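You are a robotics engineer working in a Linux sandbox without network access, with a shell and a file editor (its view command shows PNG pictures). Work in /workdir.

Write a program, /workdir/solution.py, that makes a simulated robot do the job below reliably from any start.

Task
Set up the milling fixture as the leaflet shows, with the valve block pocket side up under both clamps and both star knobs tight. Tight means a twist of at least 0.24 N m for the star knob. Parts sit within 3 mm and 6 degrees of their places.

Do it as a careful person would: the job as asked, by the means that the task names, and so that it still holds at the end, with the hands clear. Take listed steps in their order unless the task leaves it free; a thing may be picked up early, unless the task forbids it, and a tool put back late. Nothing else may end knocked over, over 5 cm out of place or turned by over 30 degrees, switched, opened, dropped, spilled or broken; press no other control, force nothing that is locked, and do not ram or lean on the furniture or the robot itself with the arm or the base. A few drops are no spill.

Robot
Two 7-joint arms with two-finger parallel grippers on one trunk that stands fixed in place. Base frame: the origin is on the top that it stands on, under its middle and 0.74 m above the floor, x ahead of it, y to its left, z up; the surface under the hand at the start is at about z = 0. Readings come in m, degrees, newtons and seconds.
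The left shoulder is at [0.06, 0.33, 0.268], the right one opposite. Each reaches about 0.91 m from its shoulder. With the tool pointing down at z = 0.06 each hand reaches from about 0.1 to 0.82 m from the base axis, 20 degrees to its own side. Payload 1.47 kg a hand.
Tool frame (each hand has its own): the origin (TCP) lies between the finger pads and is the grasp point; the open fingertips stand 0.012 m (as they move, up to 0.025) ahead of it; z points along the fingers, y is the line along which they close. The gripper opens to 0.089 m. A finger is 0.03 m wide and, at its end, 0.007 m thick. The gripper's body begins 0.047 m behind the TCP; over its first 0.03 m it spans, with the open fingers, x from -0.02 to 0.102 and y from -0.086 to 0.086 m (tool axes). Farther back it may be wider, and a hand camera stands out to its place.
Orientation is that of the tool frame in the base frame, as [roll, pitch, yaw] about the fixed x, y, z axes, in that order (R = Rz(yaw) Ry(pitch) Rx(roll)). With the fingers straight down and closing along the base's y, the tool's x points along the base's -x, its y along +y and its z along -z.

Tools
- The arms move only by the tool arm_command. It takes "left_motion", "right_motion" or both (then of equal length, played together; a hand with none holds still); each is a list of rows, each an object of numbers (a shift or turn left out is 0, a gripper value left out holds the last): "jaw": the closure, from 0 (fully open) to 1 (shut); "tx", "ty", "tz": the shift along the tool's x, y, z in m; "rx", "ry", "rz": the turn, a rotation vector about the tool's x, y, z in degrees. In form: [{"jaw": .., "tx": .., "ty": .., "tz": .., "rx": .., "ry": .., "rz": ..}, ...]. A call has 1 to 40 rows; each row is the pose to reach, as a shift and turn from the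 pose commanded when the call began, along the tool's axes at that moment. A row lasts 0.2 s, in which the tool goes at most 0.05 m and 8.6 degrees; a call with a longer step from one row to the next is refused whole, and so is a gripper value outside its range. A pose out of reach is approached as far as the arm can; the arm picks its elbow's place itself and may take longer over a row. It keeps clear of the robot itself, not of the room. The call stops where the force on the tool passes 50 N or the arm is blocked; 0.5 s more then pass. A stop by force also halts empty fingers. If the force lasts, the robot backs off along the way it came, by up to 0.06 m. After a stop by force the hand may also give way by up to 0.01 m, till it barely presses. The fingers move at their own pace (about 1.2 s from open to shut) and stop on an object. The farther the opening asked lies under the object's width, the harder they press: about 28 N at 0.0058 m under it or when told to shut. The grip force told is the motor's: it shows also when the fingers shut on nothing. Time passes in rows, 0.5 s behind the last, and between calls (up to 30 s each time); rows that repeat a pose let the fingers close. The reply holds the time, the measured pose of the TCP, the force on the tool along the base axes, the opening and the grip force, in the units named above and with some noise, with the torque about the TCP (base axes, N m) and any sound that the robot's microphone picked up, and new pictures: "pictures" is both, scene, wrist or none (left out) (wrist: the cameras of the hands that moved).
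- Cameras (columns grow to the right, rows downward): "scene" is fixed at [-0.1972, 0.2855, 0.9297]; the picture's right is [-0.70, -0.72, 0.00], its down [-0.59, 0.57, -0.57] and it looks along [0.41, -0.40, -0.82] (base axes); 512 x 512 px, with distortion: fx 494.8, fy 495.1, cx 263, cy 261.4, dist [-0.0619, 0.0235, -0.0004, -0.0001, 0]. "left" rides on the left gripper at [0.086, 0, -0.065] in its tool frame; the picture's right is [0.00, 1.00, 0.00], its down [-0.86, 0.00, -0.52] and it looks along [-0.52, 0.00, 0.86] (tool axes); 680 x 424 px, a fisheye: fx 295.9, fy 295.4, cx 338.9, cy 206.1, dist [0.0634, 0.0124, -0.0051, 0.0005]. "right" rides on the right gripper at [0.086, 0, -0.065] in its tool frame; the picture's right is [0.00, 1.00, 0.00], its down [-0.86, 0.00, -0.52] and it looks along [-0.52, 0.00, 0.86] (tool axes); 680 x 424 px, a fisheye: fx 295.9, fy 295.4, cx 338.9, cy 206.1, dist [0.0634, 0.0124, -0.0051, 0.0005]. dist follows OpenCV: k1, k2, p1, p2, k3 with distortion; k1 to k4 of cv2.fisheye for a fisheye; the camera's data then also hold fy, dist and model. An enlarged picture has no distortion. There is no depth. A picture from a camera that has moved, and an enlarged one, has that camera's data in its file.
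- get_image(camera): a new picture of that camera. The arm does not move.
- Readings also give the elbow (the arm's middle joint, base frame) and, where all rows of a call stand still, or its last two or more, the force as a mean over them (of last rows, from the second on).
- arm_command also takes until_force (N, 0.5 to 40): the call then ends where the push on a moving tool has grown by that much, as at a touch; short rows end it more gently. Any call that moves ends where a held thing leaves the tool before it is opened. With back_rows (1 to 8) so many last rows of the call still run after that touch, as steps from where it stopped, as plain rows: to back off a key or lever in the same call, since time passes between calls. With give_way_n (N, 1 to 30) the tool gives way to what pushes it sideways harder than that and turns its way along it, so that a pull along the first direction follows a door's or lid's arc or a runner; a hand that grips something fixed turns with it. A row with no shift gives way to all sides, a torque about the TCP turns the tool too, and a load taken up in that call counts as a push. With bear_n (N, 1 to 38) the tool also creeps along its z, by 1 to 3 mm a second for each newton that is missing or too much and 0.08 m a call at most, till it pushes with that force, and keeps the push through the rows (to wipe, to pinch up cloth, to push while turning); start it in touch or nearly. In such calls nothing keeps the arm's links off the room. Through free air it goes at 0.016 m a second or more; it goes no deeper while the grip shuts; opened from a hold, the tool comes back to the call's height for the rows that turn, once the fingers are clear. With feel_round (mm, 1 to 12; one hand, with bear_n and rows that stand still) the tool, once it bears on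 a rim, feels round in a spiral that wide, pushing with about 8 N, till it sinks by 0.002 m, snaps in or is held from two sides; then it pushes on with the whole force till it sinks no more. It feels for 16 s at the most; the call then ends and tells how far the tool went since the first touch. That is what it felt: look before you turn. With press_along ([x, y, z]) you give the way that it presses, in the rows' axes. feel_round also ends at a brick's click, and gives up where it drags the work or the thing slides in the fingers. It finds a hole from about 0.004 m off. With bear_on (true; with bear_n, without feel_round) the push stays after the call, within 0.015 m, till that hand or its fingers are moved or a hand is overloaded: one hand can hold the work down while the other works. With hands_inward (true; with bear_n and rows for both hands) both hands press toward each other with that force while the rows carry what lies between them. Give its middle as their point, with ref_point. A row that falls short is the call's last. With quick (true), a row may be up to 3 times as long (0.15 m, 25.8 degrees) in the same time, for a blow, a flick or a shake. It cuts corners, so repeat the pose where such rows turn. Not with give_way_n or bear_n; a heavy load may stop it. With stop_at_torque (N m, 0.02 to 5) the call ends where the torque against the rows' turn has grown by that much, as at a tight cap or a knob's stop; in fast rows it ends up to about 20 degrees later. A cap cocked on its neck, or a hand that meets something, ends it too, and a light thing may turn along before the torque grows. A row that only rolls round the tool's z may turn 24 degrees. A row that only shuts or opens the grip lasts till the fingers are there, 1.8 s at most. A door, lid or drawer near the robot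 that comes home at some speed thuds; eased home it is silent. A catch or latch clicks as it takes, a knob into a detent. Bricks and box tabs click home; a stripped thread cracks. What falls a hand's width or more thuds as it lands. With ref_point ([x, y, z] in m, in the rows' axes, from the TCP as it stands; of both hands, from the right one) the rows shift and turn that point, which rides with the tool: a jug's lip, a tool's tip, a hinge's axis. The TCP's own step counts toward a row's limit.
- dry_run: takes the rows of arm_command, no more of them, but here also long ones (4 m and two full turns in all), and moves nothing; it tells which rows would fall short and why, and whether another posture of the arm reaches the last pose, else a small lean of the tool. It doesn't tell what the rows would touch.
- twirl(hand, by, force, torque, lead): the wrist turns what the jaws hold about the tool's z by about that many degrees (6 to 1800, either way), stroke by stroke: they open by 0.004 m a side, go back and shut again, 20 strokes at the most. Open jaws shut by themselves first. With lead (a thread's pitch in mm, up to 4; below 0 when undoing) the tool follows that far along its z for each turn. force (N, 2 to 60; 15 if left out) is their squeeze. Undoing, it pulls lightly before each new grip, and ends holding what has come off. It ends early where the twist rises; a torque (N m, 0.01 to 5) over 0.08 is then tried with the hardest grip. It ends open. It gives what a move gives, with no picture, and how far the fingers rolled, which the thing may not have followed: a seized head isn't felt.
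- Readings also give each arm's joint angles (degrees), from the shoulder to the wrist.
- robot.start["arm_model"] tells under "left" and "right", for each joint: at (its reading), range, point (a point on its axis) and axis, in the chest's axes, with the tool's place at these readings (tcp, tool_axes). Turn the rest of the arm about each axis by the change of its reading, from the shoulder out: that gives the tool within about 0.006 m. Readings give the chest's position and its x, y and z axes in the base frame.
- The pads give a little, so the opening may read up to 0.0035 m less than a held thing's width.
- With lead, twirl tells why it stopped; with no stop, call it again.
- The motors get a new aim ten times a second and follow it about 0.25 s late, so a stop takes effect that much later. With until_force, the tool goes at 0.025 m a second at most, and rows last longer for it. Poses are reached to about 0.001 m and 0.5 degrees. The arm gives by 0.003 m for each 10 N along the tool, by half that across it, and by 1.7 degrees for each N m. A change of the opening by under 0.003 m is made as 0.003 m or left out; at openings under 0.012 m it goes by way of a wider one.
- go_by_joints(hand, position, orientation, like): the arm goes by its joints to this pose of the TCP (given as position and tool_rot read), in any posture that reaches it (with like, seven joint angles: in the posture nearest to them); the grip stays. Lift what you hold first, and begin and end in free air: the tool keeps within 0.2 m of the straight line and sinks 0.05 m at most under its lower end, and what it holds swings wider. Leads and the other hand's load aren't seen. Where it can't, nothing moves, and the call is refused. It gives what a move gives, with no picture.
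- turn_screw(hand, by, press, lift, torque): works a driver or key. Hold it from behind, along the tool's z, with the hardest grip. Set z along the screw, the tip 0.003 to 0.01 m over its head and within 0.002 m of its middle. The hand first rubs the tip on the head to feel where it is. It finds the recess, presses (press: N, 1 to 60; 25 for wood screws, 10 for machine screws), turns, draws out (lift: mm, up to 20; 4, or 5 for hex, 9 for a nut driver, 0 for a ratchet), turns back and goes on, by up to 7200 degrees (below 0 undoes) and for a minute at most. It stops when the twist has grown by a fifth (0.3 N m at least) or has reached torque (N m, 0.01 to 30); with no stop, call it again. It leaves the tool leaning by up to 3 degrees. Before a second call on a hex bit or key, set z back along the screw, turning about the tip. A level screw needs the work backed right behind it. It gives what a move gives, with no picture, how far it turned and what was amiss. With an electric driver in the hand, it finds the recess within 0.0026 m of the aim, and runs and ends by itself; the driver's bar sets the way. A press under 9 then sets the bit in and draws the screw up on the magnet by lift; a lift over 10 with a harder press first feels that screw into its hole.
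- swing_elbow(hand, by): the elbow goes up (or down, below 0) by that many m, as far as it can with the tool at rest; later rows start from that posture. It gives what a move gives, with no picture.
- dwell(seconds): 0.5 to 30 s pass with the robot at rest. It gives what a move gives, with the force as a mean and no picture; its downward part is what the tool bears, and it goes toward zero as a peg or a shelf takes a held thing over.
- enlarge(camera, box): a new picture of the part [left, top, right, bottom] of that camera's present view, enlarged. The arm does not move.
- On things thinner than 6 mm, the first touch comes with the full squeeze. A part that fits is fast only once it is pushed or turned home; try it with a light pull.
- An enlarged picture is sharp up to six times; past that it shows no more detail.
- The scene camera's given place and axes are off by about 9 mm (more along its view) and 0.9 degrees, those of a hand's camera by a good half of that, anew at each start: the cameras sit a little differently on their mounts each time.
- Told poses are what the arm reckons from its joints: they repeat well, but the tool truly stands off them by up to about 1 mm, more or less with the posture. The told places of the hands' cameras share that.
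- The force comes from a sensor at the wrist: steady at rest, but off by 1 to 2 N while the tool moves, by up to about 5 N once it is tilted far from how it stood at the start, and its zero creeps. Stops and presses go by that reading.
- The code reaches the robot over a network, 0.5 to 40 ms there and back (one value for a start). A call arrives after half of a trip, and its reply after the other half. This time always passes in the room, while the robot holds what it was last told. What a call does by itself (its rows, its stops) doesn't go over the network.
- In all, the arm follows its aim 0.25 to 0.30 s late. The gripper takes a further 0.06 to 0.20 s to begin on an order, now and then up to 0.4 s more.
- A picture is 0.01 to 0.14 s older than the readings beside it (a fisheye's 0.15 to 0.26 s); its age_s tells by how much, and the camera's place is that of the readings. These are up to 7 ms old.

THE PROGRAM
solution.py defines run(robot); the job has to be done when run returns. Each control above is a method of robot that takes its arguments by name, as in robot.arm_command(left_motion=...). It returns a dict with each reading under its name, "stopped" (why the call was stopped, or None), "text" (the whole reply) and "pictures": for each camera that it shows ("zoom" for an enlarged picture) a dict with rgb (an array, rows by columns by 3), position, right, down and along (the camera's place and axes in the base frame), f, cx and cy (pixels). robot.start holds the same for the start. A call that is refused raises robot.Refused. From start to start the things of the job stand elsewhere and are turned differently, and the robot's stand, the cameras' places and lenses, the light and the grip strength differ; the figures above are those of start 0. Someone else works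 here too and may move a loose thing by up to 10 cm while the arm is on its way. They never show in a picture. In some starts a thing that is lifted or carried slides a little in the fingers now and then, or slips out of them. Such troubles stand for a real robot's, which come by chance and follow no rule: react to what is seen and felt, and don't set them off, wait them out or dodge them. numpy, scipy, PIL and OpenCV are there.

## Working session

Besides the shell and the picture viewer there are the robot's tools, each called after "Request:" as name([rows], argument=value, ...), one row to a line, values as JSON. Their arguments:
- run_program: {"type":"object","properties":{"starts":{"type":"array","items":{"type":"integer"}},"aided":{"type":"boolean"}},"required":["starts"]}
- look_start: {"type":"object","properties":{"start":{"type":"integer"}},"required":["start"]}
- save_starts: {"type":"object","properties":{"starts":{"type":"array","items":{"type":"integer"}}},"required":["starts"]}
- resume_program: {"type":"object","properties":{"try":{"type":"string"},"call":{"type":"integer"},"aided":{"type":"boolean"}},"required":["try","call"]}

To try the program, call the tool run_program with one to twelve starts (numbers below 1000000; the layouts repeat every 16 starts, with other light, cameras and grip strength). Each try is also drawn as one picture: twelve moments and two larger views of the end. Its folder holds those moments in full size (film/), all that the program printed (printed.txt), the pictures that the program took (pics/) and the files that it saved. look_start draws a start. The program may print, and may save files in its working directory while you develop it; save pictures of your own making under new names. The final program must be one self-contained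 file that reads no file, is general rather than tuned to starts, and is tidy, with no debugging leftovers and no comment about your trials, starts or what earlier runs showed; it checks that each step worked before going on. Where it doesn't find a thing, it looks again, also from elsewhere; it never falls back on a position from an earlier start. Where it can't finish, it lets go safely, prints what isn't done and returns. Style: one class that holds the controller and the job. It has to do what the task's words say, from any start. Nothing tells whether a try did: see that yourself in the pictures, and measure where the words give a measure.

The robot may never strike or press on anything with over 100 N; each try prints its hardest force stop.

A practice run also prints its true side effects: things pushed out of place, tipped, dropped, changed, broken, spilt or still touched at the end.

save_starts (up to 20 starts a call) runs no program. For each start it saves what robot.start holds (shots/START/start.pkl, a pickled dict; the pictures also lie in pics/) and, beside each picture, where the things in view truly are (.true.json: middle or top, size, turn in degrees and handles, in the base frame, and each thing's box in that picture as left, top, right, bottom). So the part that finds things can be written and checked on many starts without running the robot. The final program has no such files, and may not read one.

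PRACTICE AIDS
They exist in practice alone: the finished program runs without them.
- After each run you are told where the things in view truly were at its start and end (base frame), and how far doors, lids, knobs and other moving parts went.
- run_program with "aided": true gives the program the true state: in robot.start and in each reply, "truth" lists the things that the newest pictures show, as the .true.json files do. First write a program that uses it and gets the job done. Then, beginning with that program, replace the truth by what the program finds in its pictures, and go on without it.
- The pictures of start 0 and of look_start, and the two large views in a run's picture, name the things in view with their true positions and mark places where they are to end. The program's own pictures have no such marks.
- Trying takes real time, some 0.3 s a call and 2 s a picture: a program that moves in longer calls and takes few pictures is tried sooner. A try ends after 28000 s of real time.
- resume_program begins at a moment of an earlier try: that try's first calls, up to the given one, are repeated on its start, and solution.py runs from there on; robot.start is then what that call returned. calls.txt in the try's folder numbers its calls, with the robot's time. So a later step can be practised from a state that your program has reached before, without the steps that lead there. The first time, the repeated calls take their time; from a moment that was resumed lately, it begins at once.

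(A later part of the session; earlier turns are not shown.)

```bash
cd /workdir && cat src/30_camera.py src/35_edges.py; cat ed.py; cat dev/post.py
```

```text
    # -------------------------------------------------------------------------------------- cameras

    @staticmethod
    def told_camera(picture):
        frame = pose(picture["position"])
        frame[:3, :3] = Rotation.from_matrix(np.array([picture["right"], picture["down"], picture["along"]]).T).as_matrix()
        return frame

    def camera(self, view):
        return view.told @ self.mount_errors[view.hand]

    @staticmethod
    def pixels(lens, points):
        """Projects points given in the camera's frame."""
        if lens.get("model") == "fisheye":
            aside = norm(points[..., :2]) + 1e-12
            angle = np.arctan2(aside, points[..., 2])
            scale = angle * np.polyval(np.r_[lens["dist"][::-1], 1], angle ** 2) / aside
        else:
            scale = 1 / np.maximum(points[..., 2], 1e-3)
        return points[..., :2] * scale[..., None] * (lens["f"], lens.get("fy", lens["f"])) + (lens["cx"], lens["cy"])

    def project(self, view, points):
        return self.pixels(view.lens, apply(inverse(self.camera(view)), points))

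    def on_level(self, view, pixels, height):
        """Where the rays through pixels of an enlarged picture meet a level plane."""
        camera, lens = self.camera(view), view.lens
        flat = (np.asarray(pixels, float) - (lens["cx"], lens["cy"])) / lens["f"]
        rays = np.concatenate([flat, np.ones(flat.shape[:-1] + (1,))], -1) @ camera[:3, :3].T
        return camera[:3, 3] + rays * ((height - camera[2, 3]) / np.minimum(rays[..., 2:], -0.05))

    def photograph(self, hand, points=None):
        """A picture from a hand: enlarged round the given points, else the camera's whole view."""
        self.state = self.robot.dwell(seconds=0.5)
        if points is None:
            lens = self.robot.get_image(camera=hand)["pictures"][hand]
        else:
            camera = self.tool(hand) @ self.mounts[hand] @ self.mount_errors[hand]
            seen = self.pixels(self.lenses[hand], apply(inverse(camera), points))
            size = np.array(self.lenses[hand]["rgb"].shape[1::-1])
            half = np.clip(np.ptp(seen, axis=0).max() / 2, 55, 170)
            centre = np.clip((seen.min(0) + seen.max(0)) / 2, half, size - half)
            window = [int(v) for v in np.r_[centre - half, centre + half]]
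            lens = self.robot.enlarge(camera=hand, box=window)["pictures"]["zoom"]
        return Record(hand=hand, lens=lens, told=self.told_camera(lens), tool=self.tool(hand), gap=self.gap(hand),
                      held=self.held and Record(**vars(self.held)), cache={},
                      joints={side: np.array(self.state[side + "_joint angles"]) for side in HANDS})

    def viewpoints(self, target, span, slant=0, hands=HANDS, lowest=0.0):
        """Reachable tool poses that look at a target from a distance, best first; `slant` is from the vertical."""
        found = []
        for hand in hands:
            tools, costs = [], []
            for lean in (31, 20, 10, 0, -10, -20):
                for yaw in range(0, 360, 15):
                    camera = tool_pose((0, 0, 0), yaw, lean) @ self.mounts[hand]
                    sight = camera[:3, :3] @ unit(np.array([0, -0.1, 1]))
                    tools.append(tool_pose(target - span * sight - camera[:3, 3], yaw, lean))
                    costs.append(abs(np.degrees(np.arccos(-sight[2])) - slant) / 15)
            tools = np.array(tools)
            costs = costs + self.postures(hand, tools)[1] + 0.5 * (hand in self.parked)
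            costs += 0.4 * np.abs(wrap(np.array([yaw_and_lean(t)[0] for t in tools]) - yaw_and_lean(self.tool(hand))[0])) / 180
            good = np.flatnonzero(np.isfinite(costs) & (tools[:, 2, 3] >= lowest))
            if len(good):
                room = np.minimum(*self.clearance(hand, tools[good], FULL_GAP))
                eyes = (tools[good] @ self.mounts[hand])[:, None, :3, 3]
                sights = target + UP * 0.006 + unit(eyes - target) * np.geomspace(0.006, 0.8 * span, 14)[:, None]
                costs[good] += 2 * (self.room(hand, sights, self.parts, table=False) < 0)
                found += [Record(hand=hand, tool=tools[k], cost=costs[k]) for k in good[room > TRAVEL_ROOM]]
        return sorted(found, key=lambda viewpoint: viewpoint.cost)

    # ---------------------------------------------------------------------------------- edge fitting

    @staticmethod
    def colours(view):
        """The picture as log brightness and two log colour ratios."""
        if "colours" not in view.cache:
            red, green, blue = cv2.split(np.log(view.lens["rgb"].astype(np.float32) + 16))
            view.cache["colours"] = cv2.merge([(red + green + blue) / 3, red - blue, 2 * green - red - blue])
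        return view.cache["colours"]

    def edge_map(self, view, level):
        """Edge strength, and edge direction as a doubled-angle vector, at a pyramid level."""
        if level not in view.cache:
            image = self.colours(view) * np.float32([1, 0.7, 0.4])
            for _ in range(level):
                image = cv2.pyrDown(image)
            image = cv2.GaussianBlur(image, (0, 0), 1.1 if level == 0 else 0.7)
            gx, gy = (cv2.Sobel(image, cv2.CV_32F, k, 1 - k, scale=1 / 8) for k in (1, 0))
            xx, xy, yy = (gx * gx).sum(2), (gx * gy).sum(2), (gy * gy).sum(2)
            floor = max(2.5 * np.sqrt(np.percentile((xx + yy)[::3, ::3], 40)), 0.008 * 1.4 ** level)
            soft = cv2.morphologyEx(xx + yy, cv2.MORPH_OPEN, cv2.getStructuringElement(cv2.MORPH_ELLIPSE, (9, 9)))
            floor = floor ** 2 + 3 * np.minimum(soft, 4 * floor ** 2)
            view.cache[level] = Record(strength=np.sqrt((xx + yy) / floor),
                                       direction=cv2.merge([xx - yy, 2 * xy]) / (xx + yy + floor)[..., None],
                                       tensor=cv2.merge([xx, xy, yy]) / floor[..., None])
        return view.cache[level]

    @staticmethod
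    def sample(image, pixels):
        """Bilinear values of an image at pixels (n x m x 2); zero outside it."""
        pixels = np.clip(pixels, -9, 9999).astype(np.float32)
        return np.concatenate([cv2.remap(image, pixels[k:k + 30000], None, cv2.INTER_LINEAR)
                               for k in range(0, len(pixels), 30000)])

    def paint(self, view, mask, frame, clouds, value=1):
        """Fills the outlines of convex point clouds, given in a frame, into a mask of the picture."""
        to_camera = inverse(self.camera(view)) @ frame
        for cloud in clouds:
            points = apply(to_camera, cloud)
            points = points[points[:, 2] > 0.004]
            if len(points) > 2:
                outline = cv2.convexHull(np.clip(self.pixels(view.lens, points), -2e4, 2e4).astype(np.int32))
                cv2.fillConvexPoly(mask, outline, value)
        return mask

    def blank(self, view):
        return np.zeros(view.lens["rgb"].shape[:2], np.uint8)

    def unobstructed(self, view):
        """Where the picture shows the room rather than the hand or what it holds."""
        if "open" not in view.cache:
            mask = self.paint(view, self.blank(view), view.tool, [box_points(b, 10) for b in finger_boxes(view.gap) + [HAND_BOXES[0]]])
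            if view.held:
                self.paint(view, mask, view.tool @ view.held.in_hand, view.held.part.shape.corners)
            for hand, angles in view.joints.items():
                joints = self.chain(hand, angles[None])[1][0]
                self.paint(view, mask, np.eye(4), [(joints[pair, None] + LINK_BALL).reshape(-1, 3)
                                                   for pair in ([1, 2], [2, 3], [3, 4])])
            rows, columns = np.indices(mask.shape)
            rim = norm(self.pixels(view.lens, np.array([np.tan(LENS_FIELD), 0, 1])) - (view.lens["cx"], view.lens["cy"]))
            mask[np.hypot(columns - view.lens["cx"], rows - view.lens["cy"]) > rim] = 1
            spread = view.lens["f"] * (0.02 if view.hand in self.calibrated else 0.07)
            view.cache["open"] = (cv2.distanceTransform(1 - mask, cv2.DIST_L2, 3) > spread).astype(np.float32)
        return view.cache["open"]

    def outline(self, view, thing, frame, others=(), limit=400):
        """The edge points of a thing that a view should show, in the thing's frame, with their weights."""
        model = thing.shape
        eye = apply(inverse(frame), self.camera(view)[:3, 3])
        sight = unit(eye - model.points)
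        one, other = (model.one * sight).sum(1), (model.other * sight).sum(1)
        rim = (one > 0) != (other > 0)
        chosen = np.flatnonzero(rim | (model.sharp & (one > 0.1) & (other > 0.1)))
        weights = (model.length * np.where(rim, 1, 0.5) * norm(np.cross(model.tangents, sight)))[chosen]
        if len(chosen) > limit:
            marks = np.cumsum(weights)
            chosen = chosen[np.searchsorted(marks, (np.arange(limit) + 0.5) * marks[-1] / limit)]
            weights = np.full(limit, marks[-1] / limit)
        rays = model.points[chosen, None] + sight[chosen, None] * RAY_STEPS[:, None]
        seen = distance(model.solids, rays).min(1) > -0.8 * MM
        chosen, weights, rays = chosen[seen], weights[seen], rays[seen]
        across = unit(np.cross(model.tangents[chosen], unit(eye - model.middle)))
        weights = weights / (0.4 + 2 * (across @ across.T) ** 16 @ weights / (weights.sum() + 1e-9))
        seen = np.ones(len(chosen), bool)
        for blocker in others:
            if blocker is not thing and norm(middle(blocker) - frame[:3, 3]) < blocker.shape.reach + 2 * model.reach + 0.05:
                seen &= distance(blocker.shape.solids, apply(inverse(blocker.pose) @ frame, rays)).min(1) > -0.5 * MM
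        return Record(points=model.points[chosen[seen]], tangents=model.tangents[chosen[seen]], weights=weights[seen],
                      whole=weights.sum())

    def drawn(self, view, outline, frames):
        """Pixels of an outline at several poses, with the edge normals there."""
        frames = inverse(self.camera(view)) @ np.asarray(frames)
        turn = frames[:, :3, :3].transpose(0, 2, 1)
        points = outline.points @ turn + frames[:, None, :3, 3]
        pixels = self.pixels(view.lens, points)
        along = unit(self.pixels(view.lens, points + 0.3 * MM * outline.tangents @ turn) - pixels)
        return pixels, along[..., ::-1] * (1, -1)

    def agreement(self, view, pixels, normals, level):
        """How well the picture's edges lie along model edges, point by point, from -1 to 1."""
        found = self.sample(self.edge_map(view, level).direction, pixels / 2 ** level)
        x, y = normals[..., 0], normals[..., 1]
        return found[..., 0] * (x * x - y * y) + found[..., 1] * 2 * x * y

    def openness(self, view, thing, pixels):
        if view.held and thing is view.held.part:
            return self.sample(np.ones_like(self.unobstructed(view)), pixels)
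        return self.sample(self.unobstructed(view), pixels)

    def scale(self, view, point):
        """Pixels per metre at a point."""
        return view.lens["f"] / norm(self.camera(view)[:3, 3] - point)

    def match(self, view, thing, frame, others=()):
        """The mean edge agreement of a thing at a pose, the share of it in view, and its length in view (mm)."""
        outline = self.outline(view, thing, frame, others)
        if len(outline.points) < 5:
            return Record(score=0.0, share=0.0, length=0.0)
        pixels, normals = self.drawn(view, outline, [frame])
        weights = outline.weights * self.openness(view, thing, pixels)[0]
        level = int(self.scale(view, frame[:3, 3]) > 5000)
        shifts = np.array([-1, 0, 1])[:, None, None] * 2 ** level
        score = self.agreement(view, pixels + shifts * normals, normals, level).max(0)
        return Record(score=score @ weights / (weights.sum() + 1e-9), share=weights.sum() / outline.whole,
                      length=weights.sum())

    def sweep(self, view, thing, frames, axes, span, others=(), step=None):
        """Slides each pose along two axes (base frame) over a span; gives the best place and score of each."""
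        scale = self.scale(view, frames[0][:3, 3])
        step = step or max(span / 14, 1.2 / scale)
        level = int(np.clip(np.log2(step * scale / 1.1), 0, 4))
        ticks = np.arange(-int(span / step), int(span / step) + 1) * step
        grid = np.stack(np.meshgrid(ticks, ticks), -1).reshape(-1, 2)
        found = []
        for frame in frames:
            outline = self.outline(view, thing, frame, others, 110)
            if len(outline.points) < 5:
                continue
            pixels, normals = self.drawn(view, outline, [frame] + [shifted(frame, axis * MM) for axis in axes])
            spots = pixels[0] + np.tensordot(grid / MM, pixels[1:] - pixels[0], 1)
            weights = outline.weights * self.openness(view, thing, spots)
            scores = (self.agreement(view, spots, normals[0], level) * weights).sum(1)
            scores /= np.maximum(weights.sum(1), max(0.7 * outline.weights.sum(), 0.4 * outline.whole))
            found.append((scores.max(), shifted(frame, grid[scores.argmax()] @ np.asarray(axes))))
        return sorted(found, key=lambda entry: -entry[0])

    def edge_hits(self, view, thing, frame, others, reach):
        """For the visible edge points of a thing, the nearest clear edge of the picture within `reach` pixels."""
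        outline = self.outline(view, thing, frame, others, 1500 if thing.kind == "plate" else 400)
        if len(outline.points) == 0:
            return Record(points=np.zeros((0, 3)), normals=np.zeros((0, 2)), pixels=np.zeros((0, 2)), weights=np.zeros(0))
        pixels, normals = (values[0] for values in self.drawn(view, outline, [frame]))
        level = int(np.clip(np.log2(reach / 3), 0, 3))
        ticks = np.linspace(-reach, reach, 25)
        tensor = self.sample(self.edge_map(view, level).tensor, (pixels[:, None] + ticks[:, None] * normals[:, None]) / 2 ** level)
        x, y = normals[:, :1], normals[:, 1:]
        across = np.sqrt(np.maximum(tensor[..., 0] * x * x + 2 * tensor[..., 1] * x * y + tensor[..., 2] * y * y, 0))
        clean = across ** 2 / (tensor[..., 0] + tensor[..., 2] + 1)
        peak = (across[:, 1:-1] >= across[:, :-2]) & (across[:, 1:-1] > across[:, 2:])
        merit = peak * (clean ** 2 * across ** 0.3 * np.exp(-(ticks / reach) ** 2))[:, 1:-1]
        row, best = np.arange(len(pixels)), merit.argmax(1) + 1
        before, at, after = (across[row, best + k] for k in (-1, 0, 1))
        offset = ticks[best] + (ticks[1] - ticks[0]) * np.clip(0.5 * (before - after) / (before - 2 * at + after - 1e-9), -1, 1)
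        weights = outline.weights / outline.weights.mean() * peak[row, best - 1] * clean[row, best] ** 2
        return Record(points=outline.points, normals=normals, pixels=pixels + offset[:, None] * normals,
                      weights=weights * self.openness(view, thing, pixels[None])[0])

    def settle(self, views, thing, poses, spread, others=(), reach=2 * MM):
        """Fits parameters, held near zero by their spreads, so that a thing's edges meet those of the pictures.

        `poses(values)` gives the thing's pose as each of the views should show it.
        """
        spread = np.array(spread, float)
        values = np.zeros(len(spread))
        for stage in (1, 0.6, 0.35, 0.2, 0.0, 0.0):
            frames = poses(values)
            reaches = [max(stage * reach * self.scale(view, frame[:3, 3]), 2.0) for view, frame in zip(views, frames)]
            hits = [self.edge_hits(view, thing, frame, others, r) for view, frame, r in zip(views, frames, reaches)]
            weights = np.concatenate([hit.weights for hit in hits])

            def misses(trial):
                return np.concatenate([((self.project(view, apply(frame, hit.points)) - hit.pixels) * hit.normals).sum(1) / (0.3 * r)
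                                       for view, frame, hit, r in zip(views, poses(trial), hits, reaches)])

            miss = misses(values)
            slope = np.stack([(misses(values + 0.01 * step) - miss) / 0.01 for step in np.diag(spread)], 1)
            change = np.zeros(len(spread))
            for _ in range(6):
                trust = EDGE_TRUST * weights / (1 + (miss + slope @ change) ** 2) ** 2
                change = -np.linalg.solve(slope.T * trust @ slope + np.eye(len(spread)), slope.T * trust @ miss + values / spread)
            values = values + change * spread
        return values

    def refine(self, views, thing, frame, spread, others=(), reach=2 * MM):
        """The pose that fits best; the spreads are for shifts along and turns about the base axes."""
        spread = np.maximum(np.array(spread, float), 1e-4) * np.r_[[MM] * 3, [np.radians(1)] * 3]
        pivot = pose(apply(frame, thing.shape.middle))

        def moved(values):
            return pivot @ twist(values) @ inverse(pivot) @ frame

        return moved(self.settle(views, thing, lambda values: [moved(values)] * len(views), spread, others, reach))

import glob,re
def _files(): return sorted(glob.glob('/workdir/src/*.py'))
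def sub(old,new,every=False):
    hits=[f for f in _files() if old in open(f).read()]
    n=sum(open(f).read().count(old) for f in hits)
    if n==0 or (n>1 and not every): print('!!! FAILED',n,repr(old[:70])); return
    for f in hits:
        s=open(f).read(); open(f,'w').write(s.replace(old,new))
def method(name,new):
    """replace a method (with its decorator) by new text"""
    for f in _files():
        s=open(f).read()
        m=re.search(r'(    @staticmethod\n)?    def '+name+r'\(.*?\n(?=    def |    @static|    # ---|\Z)',s,re.S)
        if m:
            open(f,'w').write(s[:m.start()]+(new.strip('\n')+'\n\n' if new else '')+s[m.end():]); return
    print('!!! NO METHOD',name)
from viz import *
import job
F=job._f
def reload(d):
    V,state=pickle.load(open(f'/workdir/runs/{d}/job.pkl','rb'))
    J=FixtureJob.__new__(FixtureJob); vars(J).update(state)
    for k,d in (("body",[]),("guards",[]),("parked_arms",{})): vars(J).setdefault(k,d)
    for t in J.body+J.guards+list(J.parked_arms.values())+[J.plate,J.holder,J.leaflet]+J.parts+([J.held.part] if J.held else []):
        if t is not None: t.shape=SHAPES.get(t.kind)
    J.hand_clouds={}
    for v in V:
        v.lens['rgb']=cv2.imdecode(v.lens['rgb'],1)
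        for p in v.parts+([v.held.part] if v.held else []): p.shape=SHAPES[p.kind]
    return J,V
def seats(): return [Record(kind=kind, pose=pose(np.array(place) * MM, yaw), depth=depth * MM, relays=0) for kind, place, yaw, depth in SEATS]
def desc(pl):
    return None if pl is None else f"{pl.hand} c={pl.cost:.2f} w={pl.width*1000:.0f} pick {F(pl.pick.tool)} {pl.pick.cost:.1f} o={pl.pick.opening*1000:.0f} place {F(pl.place.tool)} {pl.place.cost:.1f}"
```

```bash
cd /workdir && cat src/20_motion.py; cat dev/main.py dev/dbg.py
```

```text
    # ------------------------------------------------------------------------------------ arm model

    def chain(self, hand, angles):
        """Tool poses, joint points and joint axes for a batch of joint angles."""
        model = self.arms[hand]
        frames = np.tile(self.chest, (len(angles), 1, 1))
        points, axes = [], []
        for k, (point, axis) in enumerate(zip(np.array(model["point"]), unit(np.array(model["axis"])))):
            points.append(frames[:, :3, :3] @ point + frames[:, :3, 3])
            axes.append(frames[:, :3, :3] @ axis)
            step = np.tile(np.eye(4), (len(angles), 1, 1))
            step[:, :3, :3] = Rotation.from_rotvec(np.radians(angles[:, k] - model["at"][k])[:, None] * axis).as_matrix()
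            step[:, :3, 3] = point - step[:, :3, :3] @ point
            frames = frames @ step
        tool = pose(model["tcp"])
        tool[:3, :3] = np.array(model["tool_axes"]).T
        return frames @ tool, np.stack(points, 1), np.stack(axes, 1)

    def joint_signs(self, hand):
        """Which way the first and the last joint turn a downward tool about the vertical."""
        axes = self.chain(hand, np.array([[0.0, 0, 0, 100, 0, 80, 0]]))[2][0]
        return np.sign(axes[0, 2]), np.sign(axes[6, 2])

    def postures(self, hand, tools):
        """Elbow-up joint angles for tool poses, and how awkward each is (infinite if out of reach)."""
        tools = np.asarray(tools)
        first, last = self.joint_signs(hand)
        azimuth = heading((tools[:, :3, 3] - 0.2 * tools[:, :3, 2] - self.bases[hand]).T)
        yaw = np.degrees(np.arctan2(tools[:, 0, 1], -tools[:, 1, 1]))
        angles = np.tile([0.0, -10, 0, 115, 0, 75, 0], (len(tools), 1))
        angles[:, 0], angles[:, 6] = first * azimuth, last * wrap(yaw - azimuth)
        free = [0, 1, 3, 4, 5, 6]
        for _ in range(25):
            frames, points, axes = self.chain(hand, angles)
            turn = Rotation.from_matrix(tools[:, :3, :3] @ frames[:, :3, :3].transpose(0, 2, 1)).as_rotvec()
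            error = np.c_[tools[:, :3, 3] - frames[:, :3, 3], 0.2 * turn]
            slope = np.concatenate([np.cross(axes, frames[:, None, :3, 3] - points), 0.2 * axes], 2)[:, free]
            step = np.linalg.solve(slope @ slope.transpose(0, 2, 1) + 2e-4 * np.eye(6), slope @ error[..., None])[..., 0]
            angles[:, free] += np.degrees(step / np.maximum(1, np.abs(step).max(1, keepdims=True) / 0.35))
        angles[:, 6] = wrap(angles[:, 6])
        outside = np.maximum(EASY_JOINTS[0] - angles, angles - EASY_JOINTS[1]).clip(0)
        share = outside / np.where(angles < EASY_JOINTS[0], EASY_JOINTS[0] - SAFE_JOINTS[0], SAFE_JOINTS[1] - EASY_JOINTS[1])
        cost = 3 * (share ** 2).sum(1) + (np.abs(angles[:, [4, 6]]) / 180).sum(1) * 0.3
        cost[(share.max(1) > 1) | (norm(error) > 2 * MM)] = np.inf
        return angles, cost

    # ------------------------------------------------------------------------------------ clearance

    def things(self):
        """Everything known to stand about, without what a hand holds."""
        held = self.held.part if self.held else None
        return [thing for thing in self.guards + [self.plate, self.holder, self.leaflet] + self.parts
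                if thing is not None and thing is not held]

    def hand_points(self, gap):
        """Points on the fingers, and on the rest of the hand, in the tool frame."""
        key = round(gap, 3)
        if key not in self.hand_clouds:
            boxes = finger_boxes(key)
            self.hand_clouds[key] = (np.concatenate([box_points(b, 6) for b in boxes[:4]]),
                                     np.concatenate([box_points(b, 12) for b in boxes[4:]]
                                                    + [box_points(b, 20) for b in HAND_BOXES]))
        return self.hand_clouds[key]

    def room(self, hand, points, ignore=(), table=True):
        """For each set of points (n x m x 3), the least distance to the table, the wall and the things."""
        points = np.asarray(points)
        result = self.wall - points[..., 0].max(1)
        if table:
            result = np.minimum(result, points[..., 2].min(1))
        low, high = points.min(1), points.max(1)
        for thing in self.things() + [self.parked_arms[HANDS[hand == "left"]]]:
            if any(thing is other for other in ignore):
                continue
            hull = apply(thing.pose, thing.shape.hull)
            apart = norm(np.maximum(hull.min(0) - high, low - hull.max(0)).clip(0))
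            near = apart < np.minimum(result, 0.06)
            if near.any():
                gaps = distance(thing.shape.solids, apply(inverse(thing.pose), points[near])).min(1)
                result[near] = np.minimum(result[near], gaps)
        return result

    def clearance(self, hand, tools, gap, ignore=(), table=True):
        """The room round the fingers and round the rest of the hand at each tool pose."""
        tools = np.asarray(tools)
        return [self.room(hand, cloud @ tools[:, :3, :3].transpose(0, 2, 1) + tools[:, None, :3, 3], ignore, table or k == 1)
                for k, cloud in enumerate(self.hand_points(gap))]

    # --------------------------------------------------------------------------------------- motion

    def tool(self, hand):
        frame = pose(self.state[hand + "_position"])
        frame[:3, :3] = Rotation.from_euler("xyz", self.state[hand + "_tool_rot"], degrees=True).as_matrix()
        return frame

    def gap(self, hand):
        return self.state[hand + "_finger_gap"]

    def command(self, hand, rows, **options):
        """One arm command; tells why it stopped early, if it did."""
        self.state = self.robot.arm_command(**{hand + "_motion": rows}, **options)
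        self.wary |= "passed its limit" in (self.state["stopped"] or "")
        if self.state["stopped"] and "as much as was asked" not in self.state["stopped"]: log('    STOP', self.state["clock"], self.state["stopped"], self.tool(hand))  #dbg
        return self.state["stopped"]

    def set_gap(self, hand, gap):
        self.command(hand, [{"jaw": float(np.clip(1 - gap / FULL_GAP, 0, 1))}])

    @staticmethod
    def rows(start, tools):
        steps = [untwist(inverse(start) @ tool) for tool in tools]
        return [dict(zip(("tx", "ty", "tz", "rx", "ry", "rz"), map(float, np.r_[s[:3], np.degrees(s[3:])]))) for s in steps]

    @staticmethod
    def spaced(tools, stride, turn=7.5):
        """Poses along a path, no farther apart than a stride or a turn."""
        tools = list(tools)
        steps = [untwist(inverse(a) @ b) for a, b in zip(tools, tools[1:])]
        marks = np.cumsum([0] + [max(norm(s[:3]) / stride, np.degrees(norm(s[3:])) / turn) + 1e-6 for s in steps])
        places = np.interp(np.linspace(0, marks[-1], int(np.ceil(marks[-1])) + 1)[1:], marks, np.arange(len(marks)))
        index = np.minimum(places.astype(int), len(steps) - 1)
        return [tools[k] @ twist(steps[k] * (place - k)) for k, place in zip(index, places)]

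    def follow(self, hand, tools, stride=0.04, **options):
        """Moves along a path of tool poses, by feel after a knock; tells why it stopped early, if it did."""
        if self.wary:
            options.setdefault("until_force", 15)
        path = self.spaced([self.tool(hand)] + list(tools), stride)
        while path:
            start = self.tool(hand)
            path = self.spaced([start] + path, 1.15 * stride, 8.3) if len(path) > 1 else self.spaced([start] + path, stride)
            turns = [np.degrees(norm(untwist(inverse(start) @ tool)[3:])) for tool in path[:38]]
            count = next((k for k, turn in enumerate(turns) if turn > 170), len(turns))
            stopped = self.command(hand, self.rows(start, path[:count]), **options)
            self.check_hold(hand)
            if stopped:
                return stopped
            if count < len(path) and not self.arrived(hand, path[count - 1], 0.02, 5):
                return "out of reach"
            path = path[count:]
        return None

    def arrived(self, hand, tool, shift=2 * MM, turn=1.0):
        error = untwist(inverse(self.tool(hand)) @ tool)
        return norm(error[:3]) < shift and np.degrees(norm(error[3:])) < turn

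    def move(self, hand, tool, stride=0.04, exact=False):
        """A straight move through free air; true if the tool got there."""
        stopped = self.follow(hand, [tool], stride)
        if not stopped and not self.arrived(hand, tool, 0.4 * MM if exact else 2 * MM):
            stopped = self.follow(hand, [tool], stride)
        return not stopped and self.arrived(hand, tool)

    def route(self, hand, goal, tucked):
        """The lowest clear way to a goal: out to a first pose, by the joints to a second, and in.

        A tucked way runs high up and near to the arm's base.
        """
        start, angles = self.tool(hand), np.array(self.state[hand + "_joint angles"])
        cloud = np.concatenate(self.hand_points(self.gap(hand)))
        if self.held and self.held.hand == hand:
            cloud = np.r_[cloud, apply(self.held.in_hand, self.held.part.shape.skin)]

        def placed(tools):
            tools = np.asarray(tools)
            return cloud @ tools[:, :3, :3].transpose(0, 2, 1) + tools[:, None, :3, 3]

        def drawn_back(tool, height, inward):
            rise = max(0, height - tool[2, 3])
            apart = (tool[:3, 3] - self.bases[HANDS[hand == "left"]]) * (1, 1, 0)
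            tool = shifted(tool, unit(apart) * np.clip(0.24 - norm(apart), 0, (0.4 if inward is None else 1.0) * rise))
            if inward is None:
                return backed(tool, rise / max(-tool[2, 2], 0.6))
            radial = (tool[:3, 3] - self.bases[hand]) * (1, 1, 0)
            return shifted(tool, UP * rise - unit(radial) * np.clip(norm(radial) - 0.35, 0, inward))

        heights = min(start[2, 3], goal[2, 3]) + np.array([0, 0.015, 0.03, 0.05, 0.08, 0.12, 0.17, 0.23, 0.3])
        ends = [(drawn_back(start, height, first), drawn_back(goal, height, second))
                for height in ((0.26, 0.32, 0.2) if tucked else heights)
                for first, second in ((0, 0), (None, 0), (0, None), (0.07, 0.07), (0.16, 0.16), (0.5, 0.5))[5 * tucked:]]
        targets, costs = self.postures(hand, [tool for pair in ends for tool in pair])
        wanted = min(TRAVEL_ROOM, self.room(hand, placed([start, goal])).min() - 2 * MM)
        best = (min(wanted, 3 * MM) - 1e-4, None)
        for k, (first, second) in enumerate(ends):
            target = targets[2 * k + 1]
            if np.isinf(costs[2 * k + 1]) or (np.isinf(costs[2 * k]) and not np.allclose(first, start)):
                continue
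            share = np.linspace(0, 1, 3 + int(np.abs(target - angles).max() / 4))[:, None]
            joints = angles + share * (target - angles)
            way = self.chain(hand, joints)[0]
            way[:, :3, 3] += (1 - share) * (first[:3, 3] - way[0, :3, 3]) + share * (second[:3, 3] - way[-1, :3, 3])
            way[-1] = second
            wide = np.abs(target - angles)[[0, 2]].max() > 22
            merit = min(wanted, self.room(hand, placed(self.spaced([start, *way, goal], 0.02, 10))).min())
            if norm(second[:3, 3] - first[:3, 3]) > 0.05:
                low = SWING_HEIGHT if wide and not self.held else CARRY_HEIGHT
                merit -= 5e-4 * max(0, low - placed(way)[..., 2].min())
            if merit > best[0]:
                best = (merit, Record(first=first, way=way, joints=joints, wide=wide))
            if merit >= wanted:
                break
        return best[1]

    def legs(self, route):
        """Stops on a route's way, between which it bows out and sags so little that the joints may turn evenly."""
        places, begin = route.way[:, :3, 3], 0
        for end in range(2, len(places)):
            stretch = places[begin:end + 1]
            bow = norm(np.cross(stretch - stretch[0], unit(stretch[-1] - stretch[0]))).max()
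            if bow > (0.035 if self.held else 0.07) or stretch[[0, -1], 2].min() - stretch[:, 2].min() > 0.015:
                begin = end - 1
                yield begin
        yield len(places) - 1

    def by_joints(self, hand, tool, angles):
        turn = Rotation.from_matrix(tool[:3, :3]).as_euler("xyz", degrees=True)
        try:
            self.state = self.robot.go_by_joints(hand=hand, position=tool[:3, 3].tolist(), orientation=turn.tolist(),
                                                 like=angles.tolist())
        except self.robot.Refused as e:  #dbg
            log('    REFUSED', e, hand, self.tool(hand), tool, self.state[hand + '_joint angles'], angles.round())  #dbg
            return False  #dbg
        except self.robot.Refused:
            return False
        if self.state["stopped"]: log('    STOP J', self.state["clock"], self.state["stopped"], self.tool(hand))  #dbg
        self.check_hold(hand)
        return self.arrived(hand, tool, 0.01, 3)

    def swing(self, hand, goal):
        """Takes a hand to a pose in free air; true if it got there."""
        stride, setbacks = 0.025 if self.held else 0.04, 0
        for _ in range(7):
            route = self.route(hand, goal, setbacks > 0) or self.route(hand, goal, setbacks == 0)
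            if route is None:
                log('    NO ROUTE', hand, self.tool(hand), goal)  #dbg
                return False
            if not route.wide:
                self.follow(hand, [route.first, *route.way[1:], goal], stride)
            elif not self.arrived(hand, route.first, 0.008, 3):
                if self.move(hand, route.first, stride):
                    continue
                log('    NOT OUT', hand, self.tool(hand), route.first)  #dbg
            else:
                all(self.by_joints(hand, route.way[leg], route.joints[leg]) for leg in self.legs(route))
            if self.arrived(hand, route.way[-1], 0.01, 3) and not self.arrived(hand, goal):
                self.follow(hand, [goal], stride)
            if self.arrived(hand, goal, 3 * MM, 2):
                self.wary = False
                return True
            setbacks += 1
            log('    NOT THERE', hand, self.tool(hand), goal, self.state[hand + "_joint angles"], self.state["text"].split("chest axes")[-1][60:300])  #dbg
            if setbacks > 1 and (setbacks > 2 or self.arrived(hand, goal, 0.03, 10)):
                break
        return False

    def travel(self, hand, goal):
        """Like swing, with the other arm parked first."""
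        if not self.park(HANDS[hand == "left"]):
            return False
        self.parked.discard(hand)
        return self.swing(hand, goal)

    def park(self, hand):
        """Swings an arm out to its own side; true if it is there."""
        azimuth = PARK_AZIMUTH * np.sign(self.bases[hand][1])
        place = self.bases[hand] + apply(pose(yaw=azimuth), (0.38, 0, 0.34))
        for limit in (110, 110, 0):
            if hand in self.parked:
                break
            wrist = np.clip(self.joint_signs(hand)[1] * self.state[hand + "_joint angles"][6], -limit, limit)
            if self.swing(hand, tool_pose(place, azimuth + wrist)):
                self.parked.add(hand)
            else:
                self.move(hand, shifted(backed(self.tool(hand), 0.04), UP * 0.04))
        return hand in self.parked



def run(robot):
    LOG.append(1)
    import faulthandler, resource
    hang = open('hang.txt', 'w')
    class Spy:
        Refused = robot.Refused; start = robot.start
        def __getattr__(self, name):
            def call(**k):
                faulthandler.dump_traceback_later(240, file=hang)
                r = getattr(robot, name)(**k)
                t = r.get('text', '')
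                for line in t.split('\n'):
                    if any(w in line.lower() for w in ('sound', 'heard', 'thud', 'crack', 'click')): log('    SOUND', r.get('clock'), name, line)
                return r
            return call
    J = FixtureJob(Spy())
    views = []
    shoot = J.photograph
    def keep(*a, **k):
        v = shoot(*a, **k)
        w = Record(**{**vars(v), 'cache': {}})
        w.lens = {**v.lens, 'rgb': cv2.imencode('.png', v.lens['rgb'])[1]}
        if w.held: w.held = Record(**{**vars(w.held), 'part': Record(**{**vars(w.held.part), 'shape': None})})
        w.parts = [Record(**{**vars(p), 'shape': None}) for p in J.parts]
        w.holder = J.holder and J.holder.pose
        w.clock = J.state['clock']
        log('      [view', len(views), ']', resource.getrusage(0).ru_maxrss // 1000, 'MB')
        views.append(w); return v
    J.photograph = keep
    if 'tamper' in globals(): tamper(J)
    t = time.process_time()
    try:
        J.run()
    except Exception:
        log(traceback.format_exc()); print(traceback.format_exc())
    faulthandler.cancel_dump_traceback_later()
    text = open('log.txt').read()
    print('seated', sum(p.seated for p in J.parts), 'views', len(views), 'cpu', round(time.process_time() - t), 'MB', resource.getrusage(0).ru_maxrss // 1000,
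          {w: text.count(w) for w in ('SLIPPED', 'RELAY', 'NOT THERE', 'NOT OUT', 'NO ROUTE', 'REFUSED', 'STOP J', 'SOUND', ' feel [', 'NUDGE', 'BLOCKER', 'in hand again') if w in text})
    del J.photograph
    for k in [k for k, v in vars(J).items() if callable(v)]: delattr(J, k)
    J.robot = None; J.doubts = []
    pickle.dump((views, vars(J)), open('job.pkl', 'wb'))


import pickle, time, traceback, os
np.set_printoptions(suppress=True, linewidth=200, precision=4)
LOG = []
def _f(x):
    if isinstance(x, Record): return '{' + ' '.join(f'{k}={_f(v)}' for k, v in vars(x).items()) + '}'
    if isinstance(x, dict): return '{' + ' '.join(f'{k}={_f(v)}' for k, v in x.items()) + '}'
    if isinstance(x, np.ndarray) and x.shape == (4, 4): return f'<{(x[:3, 3] * 1000).round(1)} yaw {yaw_and_lean(x)[0]:.1f} lean {yaw_and_lean(x)[1]:.1f}>' if x[2, 2] < 0 else f'<{(x[:3, 3] * 1000).round(1)} yaw {heading(x[:3, 0]):.1f} z {x[:3, 2].round(3)}>'
    if isinstance(x, (float, np.floating)): return f'{x:.4g}'
    if isinstance(x, (tuple, list)): return '(' + ', '.join(map(_f, x)) + ')'
    return str(x)
def log(*a):
    line = ' '.join(map(_f, a))
    if os.environ.get('SHOWLOG'): print(line)
    elif LOG:
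        with open('log.txt', 'a') as f: f.write(line + '\n')
SNAPS = []
def snap(tag, J, v, thing, frame):
    if not LOG: return
    im = v.lens['rgb']; s = 400 / im.shape[1]
    out = cv2.resize(im, None, fx=s, fy=s, interpolation=cv2.INTER_AREA)
    out = (255 * (out / 255.) ** 0.7).astype(np.uint8)
    o = J.outline(v, thing, frame, J.things() if tag != 'hold' else (), limit=300)
    if len(o.points):
        for x, y in (J.project(v, apply(frame, o.points)) + 0.5) * s - 0.5:
            if 0 <= x < 400 and 0 <= y < 400: cv2.circle(out, (int(x * 16), int(y * 16)), 8, (0, 255, 0), -1, cv2.LINE_AA, 4)
    cv2.putText(out, f'{len(SNAPS)} {tag} {thing.kind}', (4, 16), 0, 0.55, (255, 255, 0), 1)
    cv2.imwrite(f's{len(SNAPS):03d}_{tag}.jpg', out[..., ::-1])
    log('      [snap', len(SNAPS), ']')
    SNAPS.append(1)
```

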